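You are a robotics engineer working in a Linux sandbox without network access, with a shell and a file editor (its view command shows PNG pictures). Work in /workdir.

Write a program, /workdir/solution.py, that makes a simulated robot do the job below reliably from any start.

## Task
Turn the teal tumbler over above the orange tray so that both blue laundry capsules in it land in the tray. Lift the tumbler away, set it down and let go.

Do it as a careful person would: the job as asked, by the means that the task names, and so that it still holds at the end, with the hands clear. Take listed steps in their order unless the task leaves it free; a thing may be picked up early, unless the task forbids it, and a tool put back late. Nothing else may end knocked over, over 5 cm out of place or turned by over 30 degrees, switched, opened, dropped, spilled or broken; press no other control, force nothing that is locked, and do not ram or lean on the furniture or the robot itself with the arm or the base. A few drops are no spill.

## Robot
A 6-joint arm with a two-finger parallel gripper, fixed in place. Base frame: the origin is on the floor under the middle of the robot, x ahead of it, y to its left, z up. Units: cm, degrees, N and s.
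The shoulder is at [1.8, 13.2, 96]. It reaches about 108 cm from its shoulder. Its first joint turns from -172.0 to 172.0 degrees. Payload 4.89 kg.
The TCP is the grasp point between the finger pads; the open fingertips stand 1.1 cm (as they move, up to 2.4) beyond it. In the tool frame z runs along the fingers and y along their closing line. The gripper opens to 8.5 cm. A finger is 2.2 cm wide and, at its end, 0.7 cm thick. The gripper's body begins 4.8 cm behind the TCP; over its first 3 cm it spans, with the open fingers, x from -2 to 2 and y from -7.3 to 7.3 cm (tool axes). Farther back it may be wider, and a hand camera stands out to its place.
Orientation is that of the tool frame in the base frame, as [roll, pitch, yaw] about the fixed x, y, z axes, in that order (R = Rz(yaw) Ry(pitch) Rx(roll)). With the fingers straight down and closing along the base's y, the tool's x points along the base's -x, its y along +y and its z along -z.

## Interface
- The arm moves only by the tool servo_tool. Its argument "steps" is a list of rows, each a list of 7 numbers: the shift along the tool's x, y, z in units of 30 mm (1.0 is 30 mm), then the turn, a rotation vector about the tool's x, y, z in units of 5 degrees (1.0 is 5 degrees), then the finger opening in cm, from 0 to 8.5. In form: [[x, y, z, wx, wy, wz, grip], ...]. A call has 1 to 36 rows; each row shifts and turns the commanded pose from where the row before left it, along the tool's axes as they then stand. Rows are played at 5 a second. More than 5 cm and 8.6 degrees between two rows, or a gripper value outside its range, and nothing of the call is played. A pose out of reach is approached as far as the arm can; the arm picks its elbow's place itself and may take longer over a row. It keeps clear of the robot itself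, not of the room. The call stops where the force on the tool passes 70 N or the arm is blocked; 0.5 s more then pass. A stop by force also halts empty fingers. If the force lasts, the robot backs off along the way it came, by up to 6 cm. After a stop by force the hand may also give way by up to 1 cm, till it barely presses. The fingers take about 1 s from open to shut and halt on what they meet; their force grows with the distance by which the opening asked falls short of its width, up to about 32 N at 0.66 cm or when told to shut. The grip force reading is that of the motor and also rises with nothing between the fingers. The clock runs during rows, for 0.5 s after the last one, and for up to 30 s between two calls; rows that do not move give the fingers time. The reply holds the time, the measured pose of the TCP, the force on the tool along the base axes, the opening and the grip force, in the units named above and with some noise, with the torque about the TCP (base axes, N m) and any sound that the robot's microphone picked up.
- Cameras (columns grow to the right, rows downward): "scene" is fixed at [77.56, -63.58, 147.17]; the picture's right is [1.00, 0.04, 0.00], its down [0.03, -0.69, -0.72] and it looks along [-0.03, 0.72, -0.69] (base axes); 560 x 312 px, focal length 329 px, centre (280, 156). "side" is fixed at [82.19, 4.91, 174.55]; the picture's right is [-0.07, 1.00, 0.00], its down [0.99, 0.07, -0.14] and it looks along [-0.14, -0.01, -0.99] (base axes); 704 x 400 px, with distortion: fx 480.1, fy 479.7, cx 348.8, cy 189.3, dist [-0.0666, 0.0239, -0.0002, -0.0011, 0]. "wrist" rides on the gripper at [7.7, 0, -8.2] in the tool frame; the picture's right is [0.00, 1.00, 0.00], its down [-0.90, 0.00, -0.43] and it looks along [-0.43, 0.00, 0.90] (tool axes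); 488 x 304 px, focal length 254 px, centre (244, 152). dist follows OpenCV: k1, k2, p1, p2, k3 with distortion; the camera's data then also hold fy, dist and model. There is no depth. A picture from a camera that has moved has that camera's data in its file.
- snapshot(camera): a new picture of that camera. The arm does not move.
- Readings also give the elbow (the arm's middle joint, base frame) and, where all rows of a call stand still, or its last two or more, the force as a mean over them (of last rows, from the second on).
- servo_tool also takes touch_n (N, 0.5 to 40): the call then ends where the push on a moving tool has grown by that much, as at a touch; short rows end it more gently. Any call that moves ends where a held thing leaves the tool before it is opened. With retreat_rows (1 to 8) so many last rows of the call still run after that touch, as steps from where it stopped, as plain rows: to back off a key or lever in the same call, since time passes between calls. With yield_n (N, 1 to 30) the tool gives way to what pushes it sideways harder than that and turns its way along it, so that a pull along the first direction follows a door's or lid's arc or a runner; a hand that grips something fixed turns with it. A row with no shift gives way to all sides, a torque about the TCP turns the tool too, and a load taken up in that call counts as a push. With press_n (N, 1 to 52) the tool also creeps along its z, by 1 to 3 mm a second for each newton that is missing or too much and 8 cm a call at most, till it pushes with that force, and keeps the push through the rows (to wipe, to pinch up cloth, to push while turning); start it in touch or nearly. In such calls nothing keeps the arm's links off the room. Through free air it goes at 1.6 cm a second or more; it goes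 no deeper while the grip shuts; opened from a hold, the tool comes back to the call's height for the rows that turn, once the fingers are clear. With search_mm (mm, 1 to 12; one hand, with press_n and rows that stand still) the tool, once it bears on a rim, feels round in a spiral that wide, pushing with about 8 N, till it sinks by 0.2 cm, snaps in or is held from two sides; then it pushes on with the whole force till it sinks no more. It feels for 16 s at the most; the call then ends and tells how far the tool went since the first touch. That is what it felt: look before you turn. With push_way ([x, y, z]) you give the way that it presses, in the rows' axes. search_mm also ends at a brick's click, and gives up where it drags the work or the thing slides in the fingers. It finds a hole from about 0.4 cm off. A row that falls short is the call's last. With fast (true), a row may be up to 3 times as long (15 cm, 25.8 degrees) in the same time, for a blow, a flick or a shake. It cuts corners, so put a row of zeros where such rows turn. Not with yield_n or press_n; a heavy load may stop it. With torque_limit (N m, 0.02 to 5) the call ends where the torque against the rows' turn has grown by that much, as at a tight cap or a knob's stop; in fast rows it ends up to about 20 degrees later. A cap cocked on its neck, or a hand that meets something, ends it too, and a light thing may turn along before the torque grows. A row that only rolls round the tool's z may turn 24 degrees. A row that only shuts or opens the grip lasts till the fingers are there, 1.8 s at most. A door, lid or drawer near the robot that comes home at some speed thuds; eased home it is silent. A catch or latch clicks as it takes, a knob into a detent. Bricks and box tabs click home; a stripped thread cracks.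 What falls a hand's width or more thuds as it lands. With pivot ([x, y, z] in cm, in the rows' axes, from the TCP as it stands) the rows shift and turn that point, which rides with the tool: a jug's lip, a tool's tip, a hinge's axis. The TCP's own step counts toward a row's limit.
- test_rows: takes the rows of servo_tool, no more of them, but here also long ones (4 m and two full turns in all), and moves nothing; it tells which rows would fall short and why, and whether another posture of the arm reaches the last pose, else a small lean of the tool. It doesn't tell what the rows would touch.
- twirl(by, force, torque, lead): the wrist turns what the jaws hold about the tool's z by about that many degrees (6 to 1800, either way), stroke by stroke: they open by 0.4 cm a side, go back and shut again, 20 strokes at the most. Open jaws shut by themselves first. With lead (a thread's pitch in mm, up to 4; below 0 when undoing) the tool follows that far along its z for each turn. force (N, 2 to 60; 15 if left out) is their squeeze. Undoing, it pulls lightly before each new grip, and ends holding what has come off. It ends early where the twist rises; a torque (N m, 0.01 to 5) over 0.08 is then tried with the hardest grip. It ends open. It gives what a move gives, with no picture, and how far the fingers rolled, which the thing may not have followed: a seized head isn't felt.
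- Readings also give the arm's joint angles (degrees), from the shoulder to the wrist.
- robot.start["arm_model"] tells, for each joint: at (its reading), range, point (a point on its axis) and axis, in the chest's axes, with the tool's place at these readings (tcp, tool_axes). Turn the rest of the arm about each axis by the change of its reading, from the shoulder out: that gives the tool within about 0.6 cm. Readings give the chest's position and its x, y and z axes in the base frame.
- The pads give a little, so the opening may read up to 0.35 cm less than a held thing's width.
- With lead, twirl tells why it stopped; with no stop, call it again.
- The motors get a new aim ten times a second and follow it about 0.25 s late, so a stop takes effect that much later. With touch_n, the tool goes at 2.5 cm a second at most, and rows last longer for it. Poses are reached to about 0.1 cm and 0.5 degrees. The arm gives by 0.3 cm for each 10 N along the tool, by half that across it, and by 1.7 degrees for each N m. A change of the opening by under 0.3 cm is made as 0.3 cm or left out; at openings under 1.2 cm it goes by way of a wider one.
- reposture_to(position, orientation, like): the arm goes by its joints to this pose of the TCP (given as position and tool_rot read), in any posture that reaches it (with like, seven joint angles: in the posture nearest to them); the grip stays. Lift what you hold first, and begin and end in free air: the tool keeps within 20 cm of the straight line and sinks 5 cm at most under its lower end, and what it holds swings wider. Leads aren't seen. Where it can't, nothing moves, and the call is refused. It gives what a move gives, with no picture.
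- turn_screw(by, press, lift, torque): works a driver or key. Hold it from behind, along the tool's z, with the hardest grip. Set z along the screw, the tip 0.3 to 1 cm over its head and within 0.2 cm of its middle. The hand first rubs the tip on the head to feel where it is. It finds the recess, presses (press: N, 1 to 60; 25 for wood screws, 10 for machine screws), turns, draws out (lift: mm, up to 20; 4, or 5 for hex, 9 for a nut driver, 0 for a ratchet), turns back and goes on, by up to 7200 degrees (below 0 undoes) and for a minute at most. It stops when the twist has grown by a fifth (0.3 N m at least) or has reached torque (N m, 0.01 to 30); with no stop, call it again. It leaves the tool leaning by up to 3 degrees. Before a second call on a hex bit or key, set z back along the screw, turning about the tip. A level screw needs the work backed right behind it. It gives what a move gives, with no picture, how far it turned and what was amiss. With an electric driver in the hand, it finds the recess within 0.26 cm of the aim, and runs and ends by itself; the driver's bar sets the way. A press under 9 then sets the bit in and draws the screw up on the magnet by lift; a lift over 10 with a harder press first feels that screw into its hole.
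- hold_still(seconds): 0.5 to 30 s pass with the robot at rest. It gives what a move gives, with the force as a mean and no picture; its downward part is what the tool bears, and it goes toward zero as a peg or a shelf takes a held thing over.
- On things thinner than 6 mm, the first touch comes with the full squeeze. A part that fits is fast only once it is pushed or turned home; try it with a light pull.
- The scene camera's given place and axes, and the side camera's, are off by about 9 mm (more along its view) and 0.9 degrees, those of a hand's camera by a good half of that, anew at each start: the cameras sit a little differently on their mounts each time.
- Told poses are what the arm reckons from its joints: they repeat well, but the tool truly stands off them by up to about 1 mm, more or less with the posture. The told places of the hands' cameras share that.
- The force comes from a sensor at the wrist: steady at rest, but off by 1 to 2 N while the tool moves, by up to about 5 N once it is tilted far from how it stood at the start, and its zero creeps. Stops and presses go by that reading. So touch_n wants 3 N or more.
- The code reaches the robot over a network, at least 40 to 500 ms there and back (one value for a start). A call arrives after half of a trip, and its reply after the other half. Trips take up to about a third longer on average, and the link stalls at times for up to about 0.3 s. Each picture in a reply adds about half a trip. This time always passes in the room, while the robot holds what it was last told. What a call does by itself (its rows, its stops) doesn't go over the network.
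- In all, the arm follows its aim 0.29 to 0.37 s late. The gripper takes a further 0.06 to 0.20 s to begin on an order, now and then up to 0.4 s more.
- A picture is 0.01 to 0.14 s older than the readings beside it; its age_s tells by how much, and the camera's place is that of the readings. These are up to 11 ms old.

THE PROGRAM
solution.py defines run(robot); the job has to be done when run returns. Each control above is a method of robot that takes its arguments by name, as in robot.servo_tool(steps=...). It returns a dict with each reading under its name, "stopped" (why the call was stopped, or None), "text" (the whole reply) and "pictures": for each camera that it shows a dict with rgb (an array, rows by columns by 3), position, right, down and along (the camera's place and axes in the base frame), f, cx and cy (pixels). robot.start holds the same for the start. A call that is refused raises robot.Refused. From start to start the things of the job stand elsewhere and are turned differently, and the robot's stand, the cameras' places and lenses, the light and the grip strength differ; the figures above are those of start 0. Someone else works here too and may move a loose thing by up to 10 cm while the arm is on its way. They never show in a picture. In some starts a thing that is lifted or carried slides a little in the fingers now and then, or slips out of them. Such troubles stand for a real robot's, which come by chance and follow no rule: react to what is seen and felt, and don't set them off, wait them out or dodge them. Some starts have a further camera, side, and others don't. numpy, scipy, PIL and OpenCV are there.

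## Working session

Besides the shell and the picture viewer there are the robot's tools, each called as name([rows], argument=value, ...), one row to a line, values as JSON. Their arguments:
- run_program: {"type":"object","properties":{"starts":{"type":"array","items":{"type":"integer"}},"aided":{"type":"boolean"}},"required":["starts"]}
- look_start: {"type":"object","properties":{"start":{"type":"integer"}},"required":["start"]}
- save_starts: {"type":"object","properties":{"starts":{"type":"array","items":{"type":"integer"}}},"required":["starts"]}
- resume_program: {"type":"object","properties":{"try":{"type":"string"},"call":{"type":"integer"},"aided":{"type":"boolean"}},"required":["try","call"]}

Start 0 reads:
time: 0.0
position: [47.72, 27.16, 108.77]
tool_rot: [180.0, 0.2, 180.0]
contact_force: [0.0, 0.0, 0.0]
wrist_torque: [0.0, 0.0, 0.0]
finger_gap: 8.52
gripper_force: 0.0
joint angles: [17.5, -1.2, 0.0, 99.3, 98.3, 90.1, 17.5]
elbow: [4.92, 0.39, 138.48]
chest position: [0.0, -0.0, 95.99]
chest axes: [[1.0, 0.0, 0.0], [0.0, 1.0, 0.0], [0.0, 0.0, 1.0]]
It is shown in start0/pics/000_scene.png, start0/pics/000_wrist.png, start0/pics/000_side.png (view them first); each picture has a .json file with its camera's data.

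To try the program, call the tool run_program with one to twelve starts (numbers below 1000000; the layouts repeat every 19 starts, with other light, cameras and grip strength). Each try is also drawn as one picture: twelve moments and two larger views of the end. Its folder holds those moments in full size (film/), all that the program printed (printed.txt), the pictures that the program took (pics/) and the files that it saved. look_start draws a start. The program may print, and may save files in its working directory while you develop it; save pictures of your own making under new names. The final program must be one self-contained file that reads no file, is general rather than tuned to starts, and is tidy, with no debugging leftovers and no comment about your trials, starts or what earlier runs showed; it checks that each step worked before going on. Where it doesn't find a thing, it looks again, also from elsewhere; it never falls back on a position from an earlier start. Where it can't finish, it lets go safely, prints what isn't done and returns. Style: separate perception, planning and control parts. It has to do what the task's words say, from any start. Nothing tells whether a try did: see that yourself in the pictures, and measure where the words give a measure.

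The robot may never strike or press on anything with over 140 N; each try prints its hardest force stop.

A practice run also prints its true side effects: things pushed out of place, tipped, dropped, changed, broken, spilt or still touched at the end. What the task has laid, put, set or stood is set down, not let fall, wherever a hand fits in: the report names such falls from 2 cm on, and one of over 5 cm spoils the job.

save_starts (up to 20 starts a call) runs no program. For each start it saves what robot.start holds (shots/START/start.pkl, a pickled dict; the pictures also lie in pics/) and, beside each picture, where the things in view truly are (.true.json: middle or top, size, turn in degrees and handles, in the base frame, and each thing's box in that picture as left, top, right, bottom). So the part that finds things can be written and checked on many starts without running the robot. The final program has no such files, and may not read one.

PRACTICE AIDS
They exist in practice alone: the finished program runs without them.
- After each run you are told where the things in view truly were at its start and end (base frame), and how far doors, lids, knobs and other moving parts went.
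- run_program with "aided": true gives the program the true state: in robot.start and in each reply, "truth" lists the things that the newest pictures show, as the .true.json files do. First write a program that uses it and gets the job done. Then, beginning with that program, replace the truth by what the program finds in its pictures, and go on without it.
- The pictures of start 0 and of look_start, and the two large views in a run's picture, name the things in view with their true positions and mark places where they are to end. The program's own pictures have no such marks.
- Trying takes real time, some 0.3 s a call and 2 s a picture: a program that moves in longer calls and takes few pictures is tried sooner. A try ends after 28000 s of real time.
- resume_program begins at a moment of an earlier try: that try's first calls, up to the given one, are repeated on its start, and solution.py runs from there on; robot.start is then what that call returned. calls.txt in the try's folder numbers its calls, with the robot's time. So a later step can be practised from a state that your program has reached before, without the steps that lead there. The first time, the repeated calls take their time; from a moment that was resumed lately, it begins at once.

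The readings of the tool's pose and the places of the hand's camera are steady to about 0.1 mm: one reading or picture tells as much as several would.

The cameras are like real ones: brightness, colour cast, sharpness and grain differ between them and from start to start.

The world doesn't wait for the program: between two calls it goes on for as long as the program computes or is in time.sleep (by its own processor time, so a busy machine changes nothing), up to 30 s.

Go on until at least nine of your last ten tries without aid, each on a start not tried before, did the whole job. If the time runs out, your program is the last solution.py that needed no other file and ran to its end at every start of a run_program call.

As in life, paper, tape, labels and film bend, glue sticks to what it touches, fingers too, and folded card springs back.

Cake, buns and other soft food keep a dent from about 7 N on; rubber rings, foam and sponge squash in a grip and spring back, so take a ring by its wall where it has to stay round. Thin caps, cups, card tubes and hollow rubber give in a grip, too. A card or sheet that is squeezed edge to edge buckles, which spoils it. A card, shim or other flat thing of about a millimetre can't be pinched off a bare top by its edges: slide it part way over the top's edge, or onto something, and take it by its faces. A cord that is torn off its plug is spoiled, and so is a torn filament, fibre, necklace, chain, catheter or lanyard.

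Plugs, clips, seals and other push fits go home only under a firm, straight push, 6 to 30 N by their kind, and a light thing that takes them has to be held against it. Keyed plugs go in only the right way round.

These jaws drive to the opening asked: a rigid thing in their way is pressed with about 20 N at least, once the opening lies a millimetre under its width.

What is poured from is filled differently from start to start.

```bash
cd /workdir; ls -laR . | head -50; for f in start0/pics/*.json; do echo $f; cat $f; echo; done; python3 -c "import cv2, scipy, numpy, sys; print(cv2.__version__, scipy.__version__, numpy.__version__, sys.version)"; nproc
```

```text
.:
total 16
drwxr-xr-x  4 agent agent 4096 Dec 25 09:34 .
drwxr-xr-x 22 root  root  4096 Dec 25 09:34 ..
drwxr-xr-x  2 agent agent 4096 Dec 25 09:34 pics
drwxr-xr-x  3 agent agent 4096 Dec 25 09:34 start0

./pics:
total 8
drwxr-xr-x 2 agent agent 4096 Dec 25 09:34 .
drwxr-xr-x 4 agent agent 4096 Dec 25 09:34 ..

./start0:
total 12
drwxr-xr-x 3 agent agent 4096 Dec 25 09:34 .
drwxr-xr-x 4 agent agent 4096 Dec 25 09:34 ..
drwxr-xr-x 2 agent agent 4096 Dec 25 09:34 pics

./start0/pics:
total 756
drwxr-xr-x 2 agent agent   4096 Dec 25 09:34 .
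drwxr-xr-x 3 agent agent   4096 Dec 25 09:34 ..
-rw-r--r-- 1 agent agent    194 Jan  1  1970 000_scene.json
-rw-r--r-- 1 agent agent 209627 Jan  1  1970 000_scene.png
-rw-r--r-- 1 agent agent    275 Jan  1  1970 000_side.json
-rw-r--r-- 1 agent agent 336102 Jan  1  1970 000_side.png
-rw-r--r-- 1 agent agent    192 Jan  1  1970 000_wrist.json
-rw-r--r-- 1 agent agent 197844 Jan  1  1970 000_wrist.png
start0/pics/000_scene.json
{"position": [77.56, -63.58, 147.17], "right": [0.999, 0.0443, 0.0], "down": [0.0306, -0.6901, -0.723], "along": [-0.0321, 0.7223, -0.6908], "f": 329.0, "cx": 280.0, "cy": 156.0, "age_s": 0.059}
start0/pics/000_side.json
{"position": [82.19, 4.91, 174.55], "right": [-0.0747, 0.9972, 0.0], "down": [0.9867, 0.0739, -0.1447], "along": [-0.1443, -0.0108, -0.9895], "f": 480.1, "cx": 348.8, "cy": 189.3, "fy": 479.7, "dist": [-0.0666, 0.0239, -0.0002, -0.0011, 0], "model": "radial", "age_s": 0.099}
start0/pics/000_wrist.json
{"position": [40.01, 27.12, 116.91], "right": [0.0003, 1.0, -0.0006], "down": [0.9017, -0.0, 0.4325], "along": [0.4325, -0.0007, -0.9017], "f": 254.4, "cx": 244.0, "cy": 152.0, "age_s": 0.028}
4.12.0 1.16.1 2.3.5 3.13.15 (main, Aug  5 2026, 12:25:43) [GCC 15.3.0]
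2
```

View /workdir/start0/pics/000_scene.png

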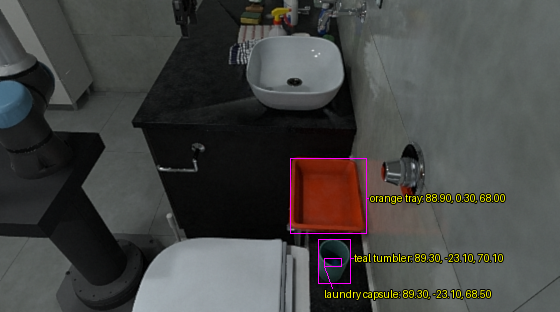

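View /workdir/start0/pics/000_wrist.png

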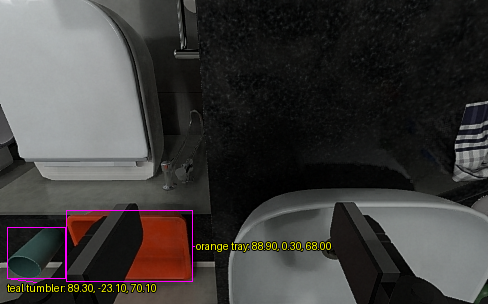

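View /workdir/start0/pics/000_side.png

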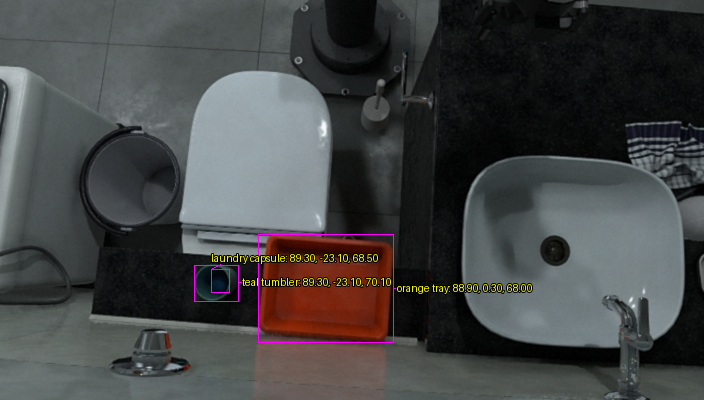

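save_starts(starts=[0,1,2,3,4,5,6,7,8,9,10,11,12,13,14,15,16,17,18])

```text
shots/0: start.pkl, pics/000_scene.true.json, pics/000_wrist.true.json, pics/000_side.true.json
shots/1: start.pkl, pics/000_scene.true.json, pics/000_wrist.true.json, pics/000_side.true.json
shots/2: start.pkl, pics/000_scene.true.json, pics/000_wrist.true.json, pics/000_side.true.json
shots/3: start.pkl, pics/000_scene.true.json, pics/000_wrist.true.json, pics/000_side.true.json
shots/4: start.pkl, pics/000_scene.true.json, pics/000_wrist.true.json, pics/000_side.true.json
shots/5: start.pkl, pics/000_scene.true.json, pics/000_wrist.true.json, pics/000_side.true.json
shots/6: start.pkl, pics/000_scene.true.json, pics/000_wrist.true.json, pics/000_side.true.json
shots/7: start.pkl, pics/000_scene.true.json, pics/000_wrist.true.json, pics/000_side.true.json
shots/8: start.pkl, pics/000_scene.true.json, pics/000_wrist.true.json, pics/000_side.true.json
shots/9: start.pkl, pics/000_scene.true.json, pics/000_wrist.true.json, pics/000_side.true.json
shots/10: start.pkl, pics/000_scene.true.json, pics/000_wrist.true.json, pics/000_side.true.json
shots/11: start.pkl, pics/000_scene.true.json, pics/000_wrist.true.json, pics/000_side.true.json
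shots/12: start.pkl, pics/000_scene.true.json, pics/000_wrist.true.json, pics/000_side.true.json
shots/13: start.pkl, pics/000_scene.true.json, pics/000_wrist.true.json, pics/000_side.true.json
shots/14: start.pkl, pics/000_scene.true.json, pics/000_wrist.true.json, pics/000_side.true.json
shots/15: start.pkl, pics/000_scene.true.json, pics/000_wrist.true.json, pics/000_side.true.json
shots/16: start.pkl, pics/000_scene.true.json, pics/000_wrist.true.json, pics/000_side.true.json
shots/17: start.pkl, pics/000_scene.true.json, pics/000_wrist.true.json, pics/000_side.true.json
shots/18: start.pkl, pics/000_scene.true.json, pics/000_wrist.true.json, pics/000_side.true.json
```

```bash
cd /workdir; ls -R shots/0; for f in shots/0/pics/*.true.json; do echo $f; cat $f; echo; done; python3 -c "
import pickle
s=pickle.load(open('shots/0/start.pkl','rb'))
for k,v in s.items():
    if k=='pictures':
        for c,p in v.items(): print(c,{a:(b if a!='rgb' else b.shape) for a,b in p.items()})
    else: print(k,repr(v))
"
```

```text
shots/0:
pics
start.pkl

shots/0/pics:
000_scene.json
000_scene.png
000_scene.true.json
000_side.json
000_side.png
000_side.true.json
000_wrist.json
000_wrist.png
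000_wrist.true.json
shots/0/pics/000_scene.true.json
{"time_s": 0.0, "things": [{"name": "teal tumbler", "centre": [89.3, -23.1, 70.1], "size": [7.4, 7.2, 10.0], "yaw": -11.0, "tilt": 0, "foot_top_z": [65.1, 75.1], "box": [318, 239, 350, 283]}, {"name": "orange tray", "centre": [88.9, 0.3, 68.0], "size": [27.6, 21.3, 5.8], "yaw": -91.0, "tilt": 0, "foot_top_z": [65.1, 70.9], "box": [290, 158, 366, 233]}, {"name": "laundry capsule", "centre": [89.3, -23.1, 68.5], "size": [4.8, 3.6, 2.0], "yaw": -11.0, "tilt": 0, "foot_top_z": [67.5, 69.5], "box": [324, 258, 341, 266]}]}
shots/0/pics/000_side.true.json
{"time_s": 0.0, "things": [{"name": "teal tumbler", "centre": [89.3, -23.1, 70.1], "size": [7.4, 7.2, 10.0], "yaw": -11.0, "tilt": 0, "foot_top_z": [65.1, 75.1], "box": [194, 265, 238, 301]}, {"name": "orange tray", "centre": [88.9, 0.3, 68.0], "size": [27.6, 21.3, 5.8], "yaw": -91.0, "tilt": 0, "foot_top_z": [65.1, 70.9], "box": [258, 234, 393, 342]}, {"name": "laundry capsule", "centre": [89.3, -23.1, 68.5], "size": [4.8, 3.6, 2.0], "yaw": -11.0, "tilt": 0, "foot_top_z": [67.5, 69.5], "box": [211, 269, 229, 292]}]}
shots/0/pics/000_wrist.true.json
{"time_s": 0.0, "things": [{"name": "teal tumbler", "centre": [89.3, -23.1, 70.1], "size": [7.4, 7.2, 10.0], "yaw": -11.0, "tilt": 0, "foot_top_z": [65.1, 75.1], "box": [7, 227, 65, 278]}, {"name": "orange tray", "centre": [88.9, 0.3, 68.0], "size": [27.6, 21.3, 5.8], "yaw": -91.0, "tilt": 0, "foot_top_z": [65.1, 70.9], "box": [66, 210, 192, 281]}, {"name": "laundry capsule", "centre": [89.3, -23.1, 68.5], "size": [4.8, 3.6, 2.0], "yaw": -11.0, "tilt": 0, "foot_top_z": [67.5, 69.5]}]}
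stopped None
text 'time: 0.0\nposition: [47.72, 27.16, 108.77]\ntool_rot: [180.0, 0.2, 180.0]\ncontact_force: [0.0, 0.0, 0.0]\nwrist_torque: [0.0, 0.0, 0.0]\nfinger_gap: 8.52\ngripper_force: 0.0\njoint angles: [17.5, -1.2, 0.0, 99.3, 98.3, 90.1, 17.5]\nelbow: [4.92, 0.39, 138.48]\nchest position: [0.0, -0.0, 95.99]\nchest axes: [[1.0, 0.0, 0.0], [0.0, 1.0, 0.0], [0.0, 0.0, 1.0]]'
time 0.0
position [47.72, 27.16, 108.77]
tool_rot [180.0, 0.2, 180.0]
contact_force [0.0, 0.0, 0.0]
wrist_torque [0.0, 0.0, 0.0]
finger_gap 8.52
gripper_force 0.0
joint angles [17.5, -1.2, 0.0, 99.3, 98.3, 90.1, 17.5]
elbow [4.92, 0.39, 138.48]
chest position [0.0, -0.0, 95.99]
chest axes [[1.0, 0.0, 0.0], [0.0, 1.0, 0.0], [0.0, 0.0, 1.0]]
scene {'position': array([ 77.56, -63.58, 147.17]), 'right': array([0.999 , 0.0443, 0.    ]), 'down': array([ 0.0306, -0.6901, -0.723 ]), 'along': array([-0.0321,  0.7223, -0.6908]), 'f': 329.0, 'cx': 280.0, 'cy': 156.0, 'age_s': 0.059, 'rgb': (312, 560, 3)}
wrist {'position': array([ 40.01,  27.12, 116.91]), 'right': array([ 3.e-04,  1.e+00, -6.e-04]), 'down': array([ 0.9017, -0.    ,  0.4325]), 'along': array([ 4.325e-01, -7.000e-04, -9.017e-01]), 'f': 254.4, 'cx': 244.0, 'cy': 152.0, 'age_s': 0.028, 'rgb': (304, 488, 3)}
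side {'position': array([ 82.19,   4.91, 174.55]), 'right': array([-0.0747,  0.9972,  0.    ]), 'down': array([ 0.9867,  0.0739, -0.1447]), 'along': array([-0.1443, -0.0108, -0.9895]), 'f': 480.1, 'cx': 348.8, 'cy': 189.3, 'fy': 479.7, 'dist': array([-0.0666,  0.0239, -0.0002, -0.0011,  0.    ]), 'model': 'radial', 'age_s': 0.099, 'rgb': (400, 704, 3)}
arm_model {'at': [17.5, -1.21, 0.0, 99.34, 98.27, 90.08, 17.49], 'range': [[-170.0, 170.0], [-95.0, 112.0], [0.0, 0.0], [2.0, 164.0], [-66.0, 273.0], [-170.0, 170.0], [-175.0, 175.0]], 'point': [[6.0, 0.0, 0.0], [1.85, 13.16, 0.0], [1.85, 13.16, 0.0], [4.93, 0.4, 42.49], [41.94, 12.06, 36.95], [38.12, 24.18, 36.95], [47.69, 27.18, 26.98]], 'axis': [[0.0, 0.0, 1.0], [-0.3007, 0.9537, 0.0], [0.0, 0.0, 0.0], [-0.3007, 0.9537, 0.0], [0.3007, -0.9537, 0.0], [-0.9537, -0.3007, -0.0025], [0.0028, -0.0006, -1.0]], 'slides': [False, False, False, False, False, False, False], 'tcp': [47.73, 27.17, 12.77], 'tool_axes': [[-1.0, -0.0001, -0.0028], [-0.0001, 1.0, -0.0006], [0.0028, -0.0006, -1.0]]}
```

```bash
cd /workdir; cat > summ.py <<'E'
import pickle,json,glob,sys,numpy as np
from PIL import Image, ImageDraw
ids=sorted(int(p.split('/')[1]) for p in glob.glob('shots/*/start.pkl'))
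for i in ids:
    s=pickle.load(open(f'shots/{i}/start.pkl','rb'))
    print('==',i,s['position'],s['tool_rot'],s['joint angles'],s['chest position'],list(s['pictures']), s['pictures']['scene']['position'], s['pictures'].get('side',{}).get('position'))
    seen={}
    for c in s['pictures']:
        t=json.load(open(f'shots/{i}/pics/000_{c}.true.json'))
        for th in t['things']:
            seen.setdefault((th['name'],tuple(th['centre'])),[th,[]])[1].append(c+('' if 'box' in th else '(nobox)'))
    for (n,c),(th,cs) in seen.items():
        print('   ',n,c,th['size'],th['yaw'],th['tilt'],th['foot_top_z'],cs)
E
python3 summ.py
cat > mont.py <<'E'
import pickle,sys,numpy as np,cv2
ids=list(range(19))
for cam in ['scene','wrist','side']:
    ims=[]
    for i in ids:
        s=pickle.load(open(f'shots/{i}/start.pkl','rb'))
        p=s['pictures'].get(cam)
        im=np.ascontiguousarray(p['rgb'][:,:,::-1]) if p else np.zeros((300,500,3),np.uint8)
        im=cv2.resize(im,(490,280)); cv2.putText(im,str(i),(5,25),0,0.9,(0,255,255),2); ims.append(im)
    ims.append(ims[0]*0)
    cv2.imwrite(f'm_{cam}.png',np.vstack([np.hstack(ims[r*4:r*4+4]) for r in range(5)]))
E
python3 mont.py
```

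```text
== 0 [47.72, 27.16, 108.77] [180.0, 0.2, 180.0] [17.5, -1.2, 0.0, 99.3, 98.3, 90.1, 17.5] [0.0, -0.0, 95.99] ['scene', 'wrist', 'side'] [ 77.56 -63.58 147.17] [ 82.19   4.91 174.55]
    teal tumbler (89.3, -23.1, 70.1) [7.4, 7.2, 10.0] -11.0 0 [65.1, 75.1] ['scene', 'wrist', 'side']
    orange tray (88.9, 0.3, 68.0) [27.6, 21.3, 5.8] -91.0 0 [65.1, 70.9] ['scene', 'wrist', 'side']
    laundry capsule (89.3, -23.1, 68.5) [4.8, 3.6, 2.0] -11.0 0 [67.5, 69.5] ['scene', 'wrist(nobox)', 'side']
== 1 [51.23, -26.6, 108.69] [180.0, 0.0, 180.0] [-45.2, 2.6, 0.0, 95.6, 98.2, 90.0, -45.3] [0.01, -0.01, 96.0] ['scene', 'wrist', 'side'] [ 52.9  -57.55 150.98] [ 82.97  17.35 166.75]
    teal tumbler (92.9, -31.2, 70.1) [7.4, 7.2, 10.0] -72.0 0 [65.1, 75.1] ['scene', 'wrist', 'side']
    orange tray (89.0, 5.2, 68.0) [27.6, 21.3, 5.8] -91.0 0 [65.1, 70.9] ['scene', 'wrist', 'side']
    laundry capsule (92.9, -31.2, 68.5) [4.8, 3.6, 2.0] -72.0 0 [67.5, 69.5] ['scene', 'wrist(nobox)', 'side']
== 2 [57.26, 5.58, 103.24] [-180.0, 0.0, -180.0] [-8.9, 2.9, 0.0, 103.4, 106.3, 90.0, -8.8] [-0.0, -0.01, 96.0] ['scene', 'wrist', 'side'] [ 58.42 -77.86 177.37] [ 77.08   0.25 164.62]
    teal tumbler (92.9, -30.1, 70.1) [7.4, 7.2, 10.0] 121.0 0 [65.1, 75.1] ['scene', 'wrist', 'side']
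    orange tray (93.9, -4.8, 68.0) [27.6, 21.3, 5.8] -91.0 0 [65.1, 70.9] ['scene', 'wrist', 'side']
    laundry capsule (92.9, -30.1, 68.5) [4.8, 3.6, 2.0] 121.0 0 [67.5, 69.5] ['scene', 'wrist(nobox)', 'side']
== 3 [57.01, 2.14, 101.75] [180.0, 0.0, -180.0] [-12.8, 2.8, 0.0, 105.7, 108.6, 90.0, -12.8] [0.01, -0.02, 96.0] ['scene', 'wrist', 'side'] [ 67.35 -59.36 143.49] [ 64.89  -0.99 165.56]
    teal tumbler (91.5, -25.0, 70.1) [7.4, 7.2, 10.0] -90.0 0 [65.1, 75.1] ['scene', 'wrist(nobox)', 'side']
    orange tray (88.9, 5.3, 68.0) [27.6, 21.3, 5.8] -91.0 0 [65.1, 70.9] ['scene', 'wrist', 'side']
    laundry capsule (91.5, -25.0, 68.5) [4.8, 3.6, 2.0] -90.0 0 [67.5, 69.5] ['scene', 'wrist(nobox)', 'side']Traceback (most recent call last):
  File "/workdir/summ.py", line 13, in <module>
    print('   ',n,c,th['size'],th['yaw'],th['tilt'],th['foot_top_z'],cs)
                    ~~^^^^^^^^
KeyError: 'size'
```

View /workdir/m_scene.png

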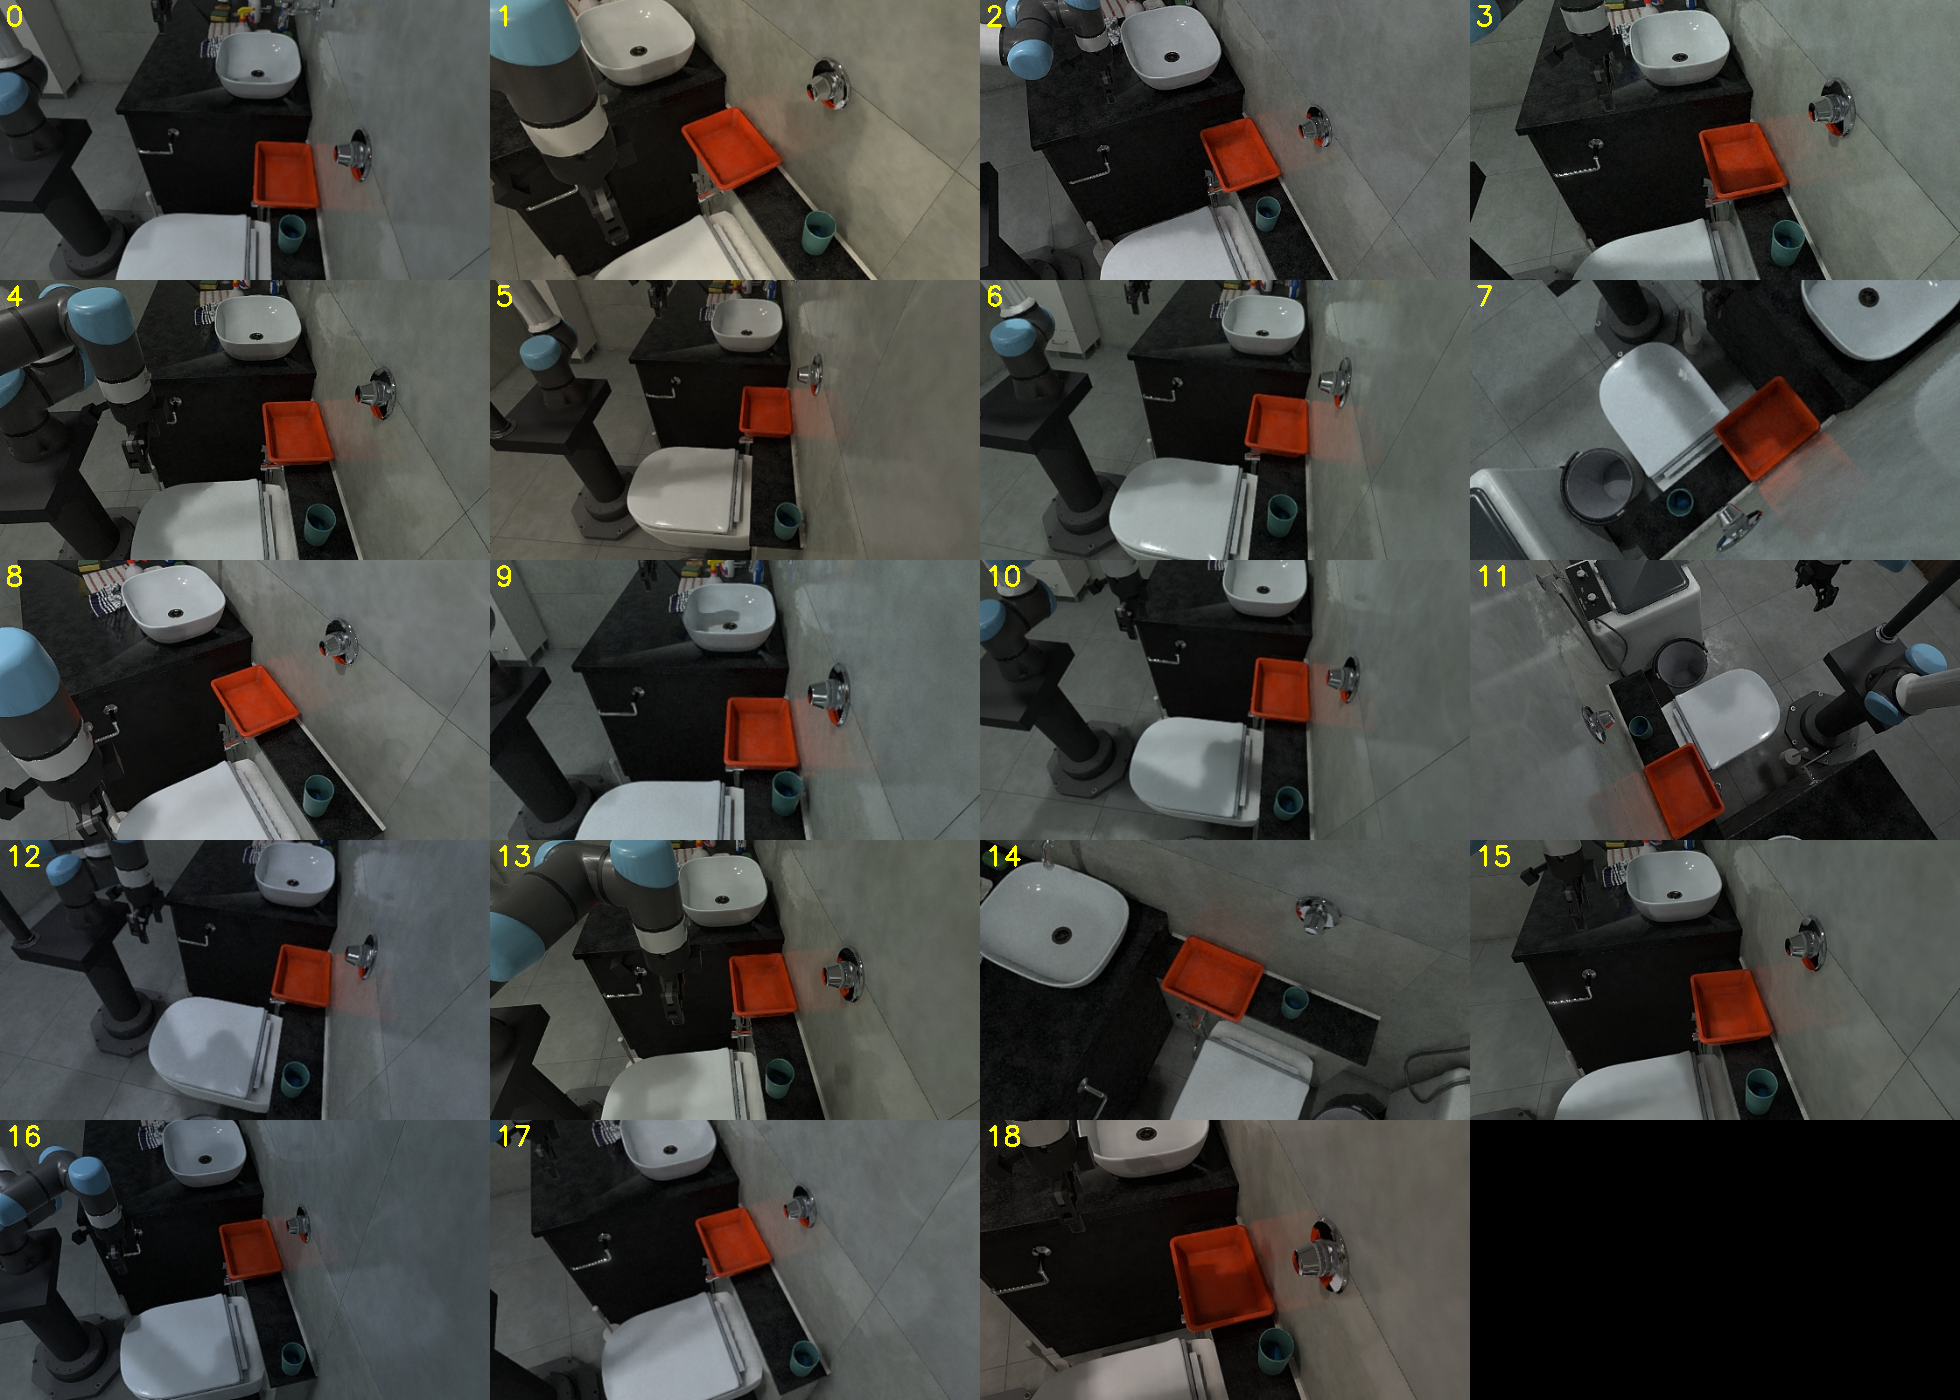

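```bash
cd /workdir; sed -i "s/print('   ',n,c,th\['size'\],th\['yaw'\],th\['tilt'\],th\['foot_top_z'\],cs)/print('   ',n,c,th.get('size'),th.get('yaw'),th.get('foot_top_z'),cs, {k:v for k,v in th.items() if k not in ('name','centre','size','yaw','tilt','foot_top_z','box')})/" summ.py; python3 summ.py
```

```text
== 0 [47.72, 27.16, 108.77] [180.0, 0.2, 180.0] [17.5, -1.2, 0.0, 99.3, 98.3, 90.1, 17.5] [0.0, -0.0, 95.99] ['scene', 'wrist', 'side'] [ 77.56 -63.58 147.17] [ 82.19   4.91 174.55]
    teal tumbler (89.3, -23.1, 70.1) [7.4, 7.2, 10.0] -11.0 [65.1, 75.1] ['scene', 'wrist', 'side'] {}
    orange tray (88.9, 0.3, 68.0) [27.6, 21.3, 5.8] -91.0 [65.1, 70.9] ['scene', 'wrist', 'side'] {}
    laundry capsule (89.3, -23.1, 68.5) [4.8, 3.6, 2.0] -11.0 [67.5, 69.5] ['scene', 'wrist(nobox)', 'side'] {}
== 1 [51.23, -26.6, 108.69] [180.0, 0.0, 180.0] [-45.2, 2.6, 0.0, 95.6, 98.2, 90.0, -45.3] [0.01, -0.01, 96.0] ['scene', 'wrist', 'side'] [ 52.9  -57.55 150.98] [ 82.97  17.35 166.75]
    teal tumbler (92.9, -31.2, 70.1) [7.4, 7.2, 10.0] -72.0 [65.1, 75.1] ['scene', 'wrist', 'side'] {}
    orange tray (89.0, 5.2, 68.0) [27.6, 21.3, 5.8] -91.0 [65.1, 70.9] ['scene', 'wrist', 'side'] {}
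    laundry capsule (92.9, -31.2, 68.5) [4.8, 3.6, 2.0] -72.0 [67.5, 69.5] ['scene', 'wrist(nobox)', 'side'] {}
== 2 [57.26, 5.58, 103.24] [-180.0, 0.0, -180.0] [-8.9, 2.9, 0.0, 103.4, 106.3, 90.0, -8.8] [-0.0, -0.01, 96.0] ['scene', 'wrist', 'side'] [ 58.42 -77.86 177.37] [ 77.08   0.25 164.62]
    teal tumbler (92.9, -30.1, 70.1) [7.4, 7.2, 10.0] 121.0 [65.1, 75.1] ['scene', 'wrist', 'side'] {}
    orange tray (93.9, -4.8, 68.0) [27.6, 21.3, 5.8] -91.0 [65.1, 70.9] ['scene', 'wrist', 'side'] {}
    laundry capsule (92.9, -30.1, 68.5) [4.8, 3.6, 2.0] 121.0 [67.5, 69.5] ['scene', 'wrist(nobox)', 'side'] {}
== 3 [57.01, 2.14, 101.75] [180.0, 0.0, -180.0] [-12.8, 2.8, 0.0, 105.7, 108.6, 90.0, -12.8] [0.01, -0.02, 96.0] ['scene', 'wrist', 'side'] [ 67.35 -59.36 143.49] [ 64.89  -0.99 165.56]
    teal tumbler (91.5, -25.0, 70.1) [7.4, 7.2, 10.0] -90.0 [65.1, 75.1] ['scene', 'wrist(nobox)', 'side'] {}
    orange tray (88.9, 5.3, 68.0) [27.6, 21.3, 5.8] -91.0 [65.1, 70.9] ['scene', 'wrist', 'side'] {}
    laundry capsule (91.5, -25.0, 68.5) [4.8, 3.6, 2.0] -90.0 [67.5, 69.5] ['scene', 'wrist(nobox)', 'side'] {}
    flush knob (96.5, -17.8, 104.4) None None None ['scene', 'wrist(nobox)', 'side'] {'handles': [[94.8, -17.8, 104.4]], 'moves': 'slides', 'axis': [1.0, 0.0, 0.0], 'now': -0.0, 'shut_open': [0.0, 0.8]}
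== 4 [46.28, -21.21, 99.47] [-179.9, 0.0, -180.0] [-44.8, -3.8, 0.0, 115.9, 112.1, 90.1, -44.8] [0.01, -0.0, 96.0] ['scene', 'wrist', 'side'] [ 64.16 -60.65 143.98] [ 80.33  -1.57 168.39]
    teal tumbler (84.2, -24.5, 70.1) [7.4, 7.2, 10.0] 128.0 [65.1, 75.1] ['scene', 'wrist', 'side'] {}
    orange tray (84.0, 10.2, 68.0) [27.6, 21.3, 5.8] -91.0 [65.1, 70.9] ['scene', 'wrist', 'side'] {}
    laundry capsule (84.2, -24.5, 68.5) [4.8, 3.6, 2.0] 128.0 [67.5, 69.5] ['scene', 'wrist(nobox)', 'side'] {}
== 5 [42.17, 23.03, 105.14] [180.0, -0.1, 180.0] [14.3, -10.2, 0.0, 112.6, 102.4, 90.0, 14.3] [0.02, 0.01, 96.0] ['scene', 'wrist', 'side'] [ 76.84 -74.5  147.98] [ 73.94   9.11 175.14]
    teal tumbler (89.6, -38.2, 70.1) [7.4, 7.2, 10.0] 16.0 [65.1, 75.1] ['scene', 'wrist', 'side'] {}
    orange tray (83.9, 10.3, 68.0) [27.6, 21.3, 5.8] -91.0 [65.1, 70.9] ['scene', 'wrist', 'side'] {}
    laundry capsule (89.6, -38.2, 68.5) [4.8, 3.6, 2.0] 17.0 [67.5, 69.5] ['scene', 'wrist(nobox)', 'side'] {}
== 6 [36.81, 25.32, 101.36] [180.0, 0.0, -180.0] [19.8, -13.4, 0.0, 120.9, 107.5, 90.0, 19.8] [0.0, 0.01, 96.0] ['scene', 'wrist', 'side'] [ 83.46 -69.14 143.97] [ 85.27 -11.04 174.36]
    teal tumbler (91.1, -26.8, 70.1) [7.4, 7.2, 10.0] 86.0 [65.1, 75.1] ['scene', 'wrist(nobox)', 'side'] {}
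    orange tray (89.0, 10.2, 68.0) [27.6, 21.3, 5.8] -91.0 [65.1, 70.9] ['scene', 'wrist', 'side'] {}
    laundry capsule (91.1, -26.8, 68.5) [4.8, 3.6, 2.0] 86.0 [67.5, 69.5] ['scene', 'wrist(nobox)', 'side'] {}
== 7 [62.8, 10.68, 102.1] [-180.0, 0.0, 180.0] [-2.7, 11.8, 0.0, 94.9, 106.7, 90.0, -2.7] [-0.02, 0.01, 95.98] ['scene', 'wrist', 'side'] [ 87.17 -13.68 165.88] [ 38.34 -47.87 139.  ]
    teal tumbler (89.5, -28.4, 70.1) [7.4, 7.2, 10.0] 151.0 [65.1, 75.1] ['scene', 'wrist', 'side'] {}
    orange tray (89.0, 5.2, 68.0) [27.6, 21.3, 5.8] -91.0 [65.1, 70.9] ['scene', 'wrist', 'side'] {}
    laundry capsule (89.5, -28.4, 68.5) [4.8, 3.6, 2.0] 151.0 [67.5, 69.5] ['scene', 'wrist(nobox)', 'side'] {}
    flush knob (96.5, -17.8, 104.4) None None None ['scene', 'wrist(nobox)', 'side'] {'handles': [[94.8, -17.8, 104.4]], 'moves': 'slides', 'axis': [1.0, 0.0, 0.0], 'now': -0.0, 'shut_open': [0.0, 0.8]}
== 8 [47.28, -29.55, 105.13] [180.0, 0.0, -180.0] [-50.9, 1.2, 0.0, 102.3, 103.5, 90.0, -50.9] [-0.01, 0.01, 96.0] ['scene', 'wrist', 'side'] [ 57.09 -58.7  151.69] [ 70.16   2.62 173.29]
    teal tumbler (92.1, -29.3, 70.1) [7.4, 7.2, 10.0] 99.0 [65.1, 75.1] ['scene', 'wrist', 'side'] {}
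    orange tray (93.9, 10.3, 68.0) [27.6, 21.3, 5.8] -91.0 [65.1, 70.9] ['scene', 'wrist', 'side'] {}
    laundry capsule (92.1, -29.3, 68.5) [4.8, 3.6, 2.0] 99.0 [67.5, 69.5] ['scene', 'wrist(nobox)', 'side'] {}
== 9 [51.59, 34.84, 99.41] [180.0, 0.0, 180.0] [23.9, 12.4, 0.0, 98.3, 110.8, 90.0, 23.9] [-0.01, 0.01, 96.0] ['scene', 'wrist', 'side'] [ 81.53 -68.64 140.56] [ 81.95   7.13 175.6 ]
    teal tumbler (94.5, -27.1, 70.1) [7.4, 7.2, 10.0] 29.0 [65.1, 75.1] ['scene', 'wrist(nobox)', 'side'] {}
    orange tray (88.9, -4.8, 68.0) [27.6, 21.3, 5.8] -91.0 [65.1, 70.9] ['scene', 'wrist', 'side'] {}
    laundry capsule (94.5, -27.1, 68.5) [4.8, 3.6, 2.0] 29.0 [67.5, 69.5] ['scene', 'wrist(nobox)', 'side'] {}
    checked cloth (57.8, 66.6, 79.2) None None None ['scene', 'wrist', 'side'] {'corners': [[64.0, 59.4, 79.0], [63.8, 74.2, 79.6], [50.1, 75.5, 78.1], [50.6, 56.9, 78.1]], 'top_z': 82.1, 'own_corners': [[62.5, 72.7, 78.1], [50.1, 75.5, 78.1], [50.6, 56.9, 78.1], [61.8, 60.7, 78.1]], 'lies_open': 0.52}
    yellow spray head (72.1, 68.8, 88.0) [8.3, 3.2, 18.1] -170.0 [78.9, 97.0] ['scene', 'wrist(nobox)', 'side'] {}
    tap lever (90.0, 40.0, 110.1) None None None ['scene(nobox)', 'wrist(nobox)', 'side'] {'handles': [[87.2, 40.0, 110.2]], 'moves': 'turns', 'axis': [0.0, 0.0, -1.0], 'pivot': [91.1, 40.0, 109.0], 'now': 0.0, 'shut_open': [0.0, 90.0]}
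    water sprayer (70.5, 68.5, 85.1) [8.8, 8.6, 14.3] -170.0 [78.0, 92.3] ['scene', 'wrist', 'side'] {}
    red trigger (74.4, 69.2, 92.4) None None None ['scene', 'wrist(nobox)', 'side'] {'handles': [[74.7, 69.2, 91.2]], 'moves': 'turns', 'axis': [-0.17, 0.98, 0.0], 'pivot': [73.6, 69.0, 95.3], 'now': -0.0, 'shut_open': [0.0, 20.0]}
== 10 [55.97, -2.76, 106.22] [-180.0, 0.0, 180.0] [-18.7, -0.2, 0.0, 102.0, 101.8, 90.0, -18.7] [0.01, -0.0, 95.99] ['scene', 'wrist', 'side'] [ 86.33 -58.66 155.37] [ 89.8   26.57 203.86]
    teal tumbler (101.3, -32.5, 70.1) [7.4, 7.2, 10.0] -173.0 [65.1, 75.1] ['scene', 'wrist', 'side'] {}
    orange tray (98.9, 10.3, 68.0) [27.6, 21.3, 5.8] -91.0 [65.1, 70.9] ['scene', 'wrist', 'side'] {}
    laundry capsule (101.3, -32.5, 68.5) [4.8, 3.6, 2.0] -173.0 [67.5, 69.5] ['scene', 'wrist(nobox)', 'side'] {}
== 11 [30.33, -31.56, 109.03] [179.9, -0.2, -179.6] [-71.9, -15.6, 0.0, 111.0, 95.2, 90.1, -72.3] [-0.01, -0.0, 95.99] ['scene', 'wrist', 'side'] [ 80.1    1.61 173.79] [ 41.2  -38.39 206.6 ]
    teal tumbler (93.4, -31.9, 70.1) [7.4, 7.2, 10.0] 22.0 [65.1, 75.1] ['scene', 'wrist', 'side'] {}
    orange tray (88.9, -4.7, 68.0) [27.6, 21.3, 5.8] -91.0 [65.1, 70.9] ['scene', 'wrist', 'side'] {}
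    laundry capsule (93.4, -31.9, 68.5) [4.8, 3.6, 2.0] 22.0 [67.5, 69.5] ['scene', 'wrist(nobox)', 'side'] {}
== 12 [47.59, -20.74, 99.4] [-179.9, 0.0, 180.0] [-43.2, -2.4, 0.0, 114.7, 112.3, 90.1, -43.2] [-0.01, 0.0, 96.0] ['scene', 'wrist', 'side'] [ 85.25 -74.21 149.25] [ 78.1    6.36 170.33]
    teal tumbler (94.5, -42.0, 70.1) [7.4, 7.2, 10.0] -178.0 [65.1, 75.1] ['scene', 'wrist', 'side'] {}
    orange tray (94.0, 0.2, 68.0) [27.6, 21.3, 5.8] -91.0 [65.1, 70.9] ['scene', 'wrist', 'side'] {}
    laundry capsule (94.5, -42.0, 68.5) [4.8, 3.6, 2.0] -178.0 [67.5, 69.5] ['scene', 'wrist(nobox)', 'side'] {}
== 13 [60.79, -8.53, 102.1] [-179.8, -0.1, -180.0] [-22.7, 8.7, 0.0, 98.7, 107.4, 90.2, -22.8] [-0.01, -0.0, 95.98] ['scene', 'wrist', 'side'] [ 68.93 -43.59 145.26] [ 56.53  12.87 164.01]
    teal tumbler (82.9, -12.6, 70.1) [7.4, 7.2, 10.0] -43.0 [65.1, 75.1] ['scene', 'wrist', 'side'] {}
    orange tray (84.2, 22.9, 68.0) [27.6, 21.3, 5.8] 89.0 [65.1, 70.9] ['scene', 'wrist', 'side'] {}
    laundry capsule (82.9, -12.6, 68.5) [4.8, 3.6, 2.0] -43.0 [67.5, 69.5] ['scene', 'wrist', 'side'] {}
    flush knob (91.5, -7.8, 104.4) None None None ['scene', 'wrist(nobox)', 'side'] {'handles': [[89.8, -7.8, 104.4]], 'moves': 'slides', 'axis': [1.0, 0.0, 0.0], 'now': -0.0, 'shut_open': [0.0, 0.8]}
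== 14 [27.63, -40.08, 104.23] [-180.0, 0.0, 180.0] [-78.8, -6.0, 0.0, 110.5, 104.5, 90.0, -78.8] [0.01, 0.01, 96.0] ['scene', 'wrist', 'side'] [ 50.61 -27.66 178.62] [ 81.3   10.92 212.05]
    teal tumbler (95.8, -31.1, 70.1) [7.4, 7.2, 10.0] -89.0 [65.1, 75.1] ['scene', 'wrist(nobox)', 'side'] {}
    orange tray (93.9, -4.7, 68.0) [27.6, 21.3, 5.8] -91.0 [65.1, 70.9] ['scene', 'wrist', 'side'] {}
    laundry capsule (95.8, -31.1, 68.5) [4.8, 3.6, 2.0] -89.0 [67.5, 69.5] ['scene', 'wrist(nobox)', 'side'] {}
== 15 [63.07, 10.74, 102.06] [180.0, 0.0, 179.9] [-2.7, 12.2, 0.0, 94.5, 106.7, 90.0, -2.6] [-0.01, 0.01, 96.0] ['scene', 'wrist', 'side'] [ 78.88 -59.56 143.35] [ 74.2    2.81 165.45]
    teal tumbler (99.1, -24.4, 70.1) [7.4, 7.2, 10.0] 8.0 [65.1, 75.1] ['scene', 'wrist', 'side'] {}
    orange tray (98.6, 5.5, 68.0) [27.6, 21.3, 5.8] 87.0 [65.1, 70.9] ['scene', 'wrist', 'side'] {}
    laundry capsule (99.1, -24.4, 68.5) [4.8, 3.6, 2.0] 8.0 [67.5, 69.5] ['scene', 'wrist(nobox)', 'side'] {}
== 16 [47.4, -29.53, 105.26] [180.0, 0.0, -179.9] [-50.7, 1.2, 0.0, 102.1, 103.3, 90.0, -50.8] [-0.01, -0.0, 95.99] ['scene', 'wrist', 'side'] [  66.56 -100.    184.56] [ 85.11   6.82 169.39]
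    teal tumbler (92.1, -53.2, 70.1) [7.4, 7.2, 10.0] -69.0 [65.1, 75.1] ['scene', 'wrist', 'side'] {}
    orange tray (88.9, -4.7, 68.0) [27.6, 21.3, 5.8] -91.0 [65.1, 70.9] ['scene', 'wrist', 'side'] {}
    laundry capsule (92.1, -53.2, 68.5) [4.8, 3.6, 2.0] -69.0 [67.5, 69.5] ['scene', 'wrist(nobox)', 'side'] {}
== 17 [46.05, 28.69, 102.55] [180.0, 0.0, 180.0] [19.8, 0.0, 0.0, 107.4, 107.4, 90.0, 19.8] [-0.0, -0.0, 96.01] ['scene', 'wrist', 'side'] [ 68.16 -61.14 162.3 ] [ 39.83  -6.19 173.32]
    teal tumbler (97.7, -38.0, 70.1) [7.4, 7.2, 10.0] 170.0 [65.1, 75.1] ['scene', 'wrist', 'side'] {}
    orange tray (94.0, 10.2, 68.0) [27.6, 21.3, 5.8] -91.0 [65.1, 70.9] ['scene', 'wrist', 'side'] {}
    laundry capsule (97.7, -38.0, 68.5) [4.8, 3.6, 2.0] 170.0 [67.5, 69.5] ['scene', 'wrist(nobox)', 'side'] {}
== 18 [58.45, 9.61, 101.32] [-180.0, 0.0, 180.0] [-4.2, 6.1, 0.0, 102.8, 109.0, 90.0, -4.2] [-0.0, 0.0, 96.01] ['scene', 'wrist', 'side'] [ 71.22 -40.33 150.75] [ 69.53  38.98 194.03]
    teal tumbler (90.5, -12.6, 70.1) [7.4, 7.2, 10.0] 84.0 [65.1, 75.1] ['scene', 'wrist(nobox)', 'side'] {}
    orange tray (84.0, 10.2, 68.0) [27.6, 21.3, 5.8] -91.0 [65.1, 70.9] ['scene', 'wrist', 'side'] {}
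    laundry capsule (90.5, -12.6, 68.5) [4.8, 3.6, 2.0] 84.0 [67.5, 69.5] ['scene', 'wrist(nobox)', 'side'] {}
    flush knob (91.5, -12.8, 104.4) None None None ['scene', 'wrist(nobox)', 'side'] {'handles': [[89.8, -12.8, 104.4]], 'moves': 'slides', 'axis': [1.0, 0.0, 0.0], 'now': -0.0, 'shut_open': [0.0, 0.8]}
```

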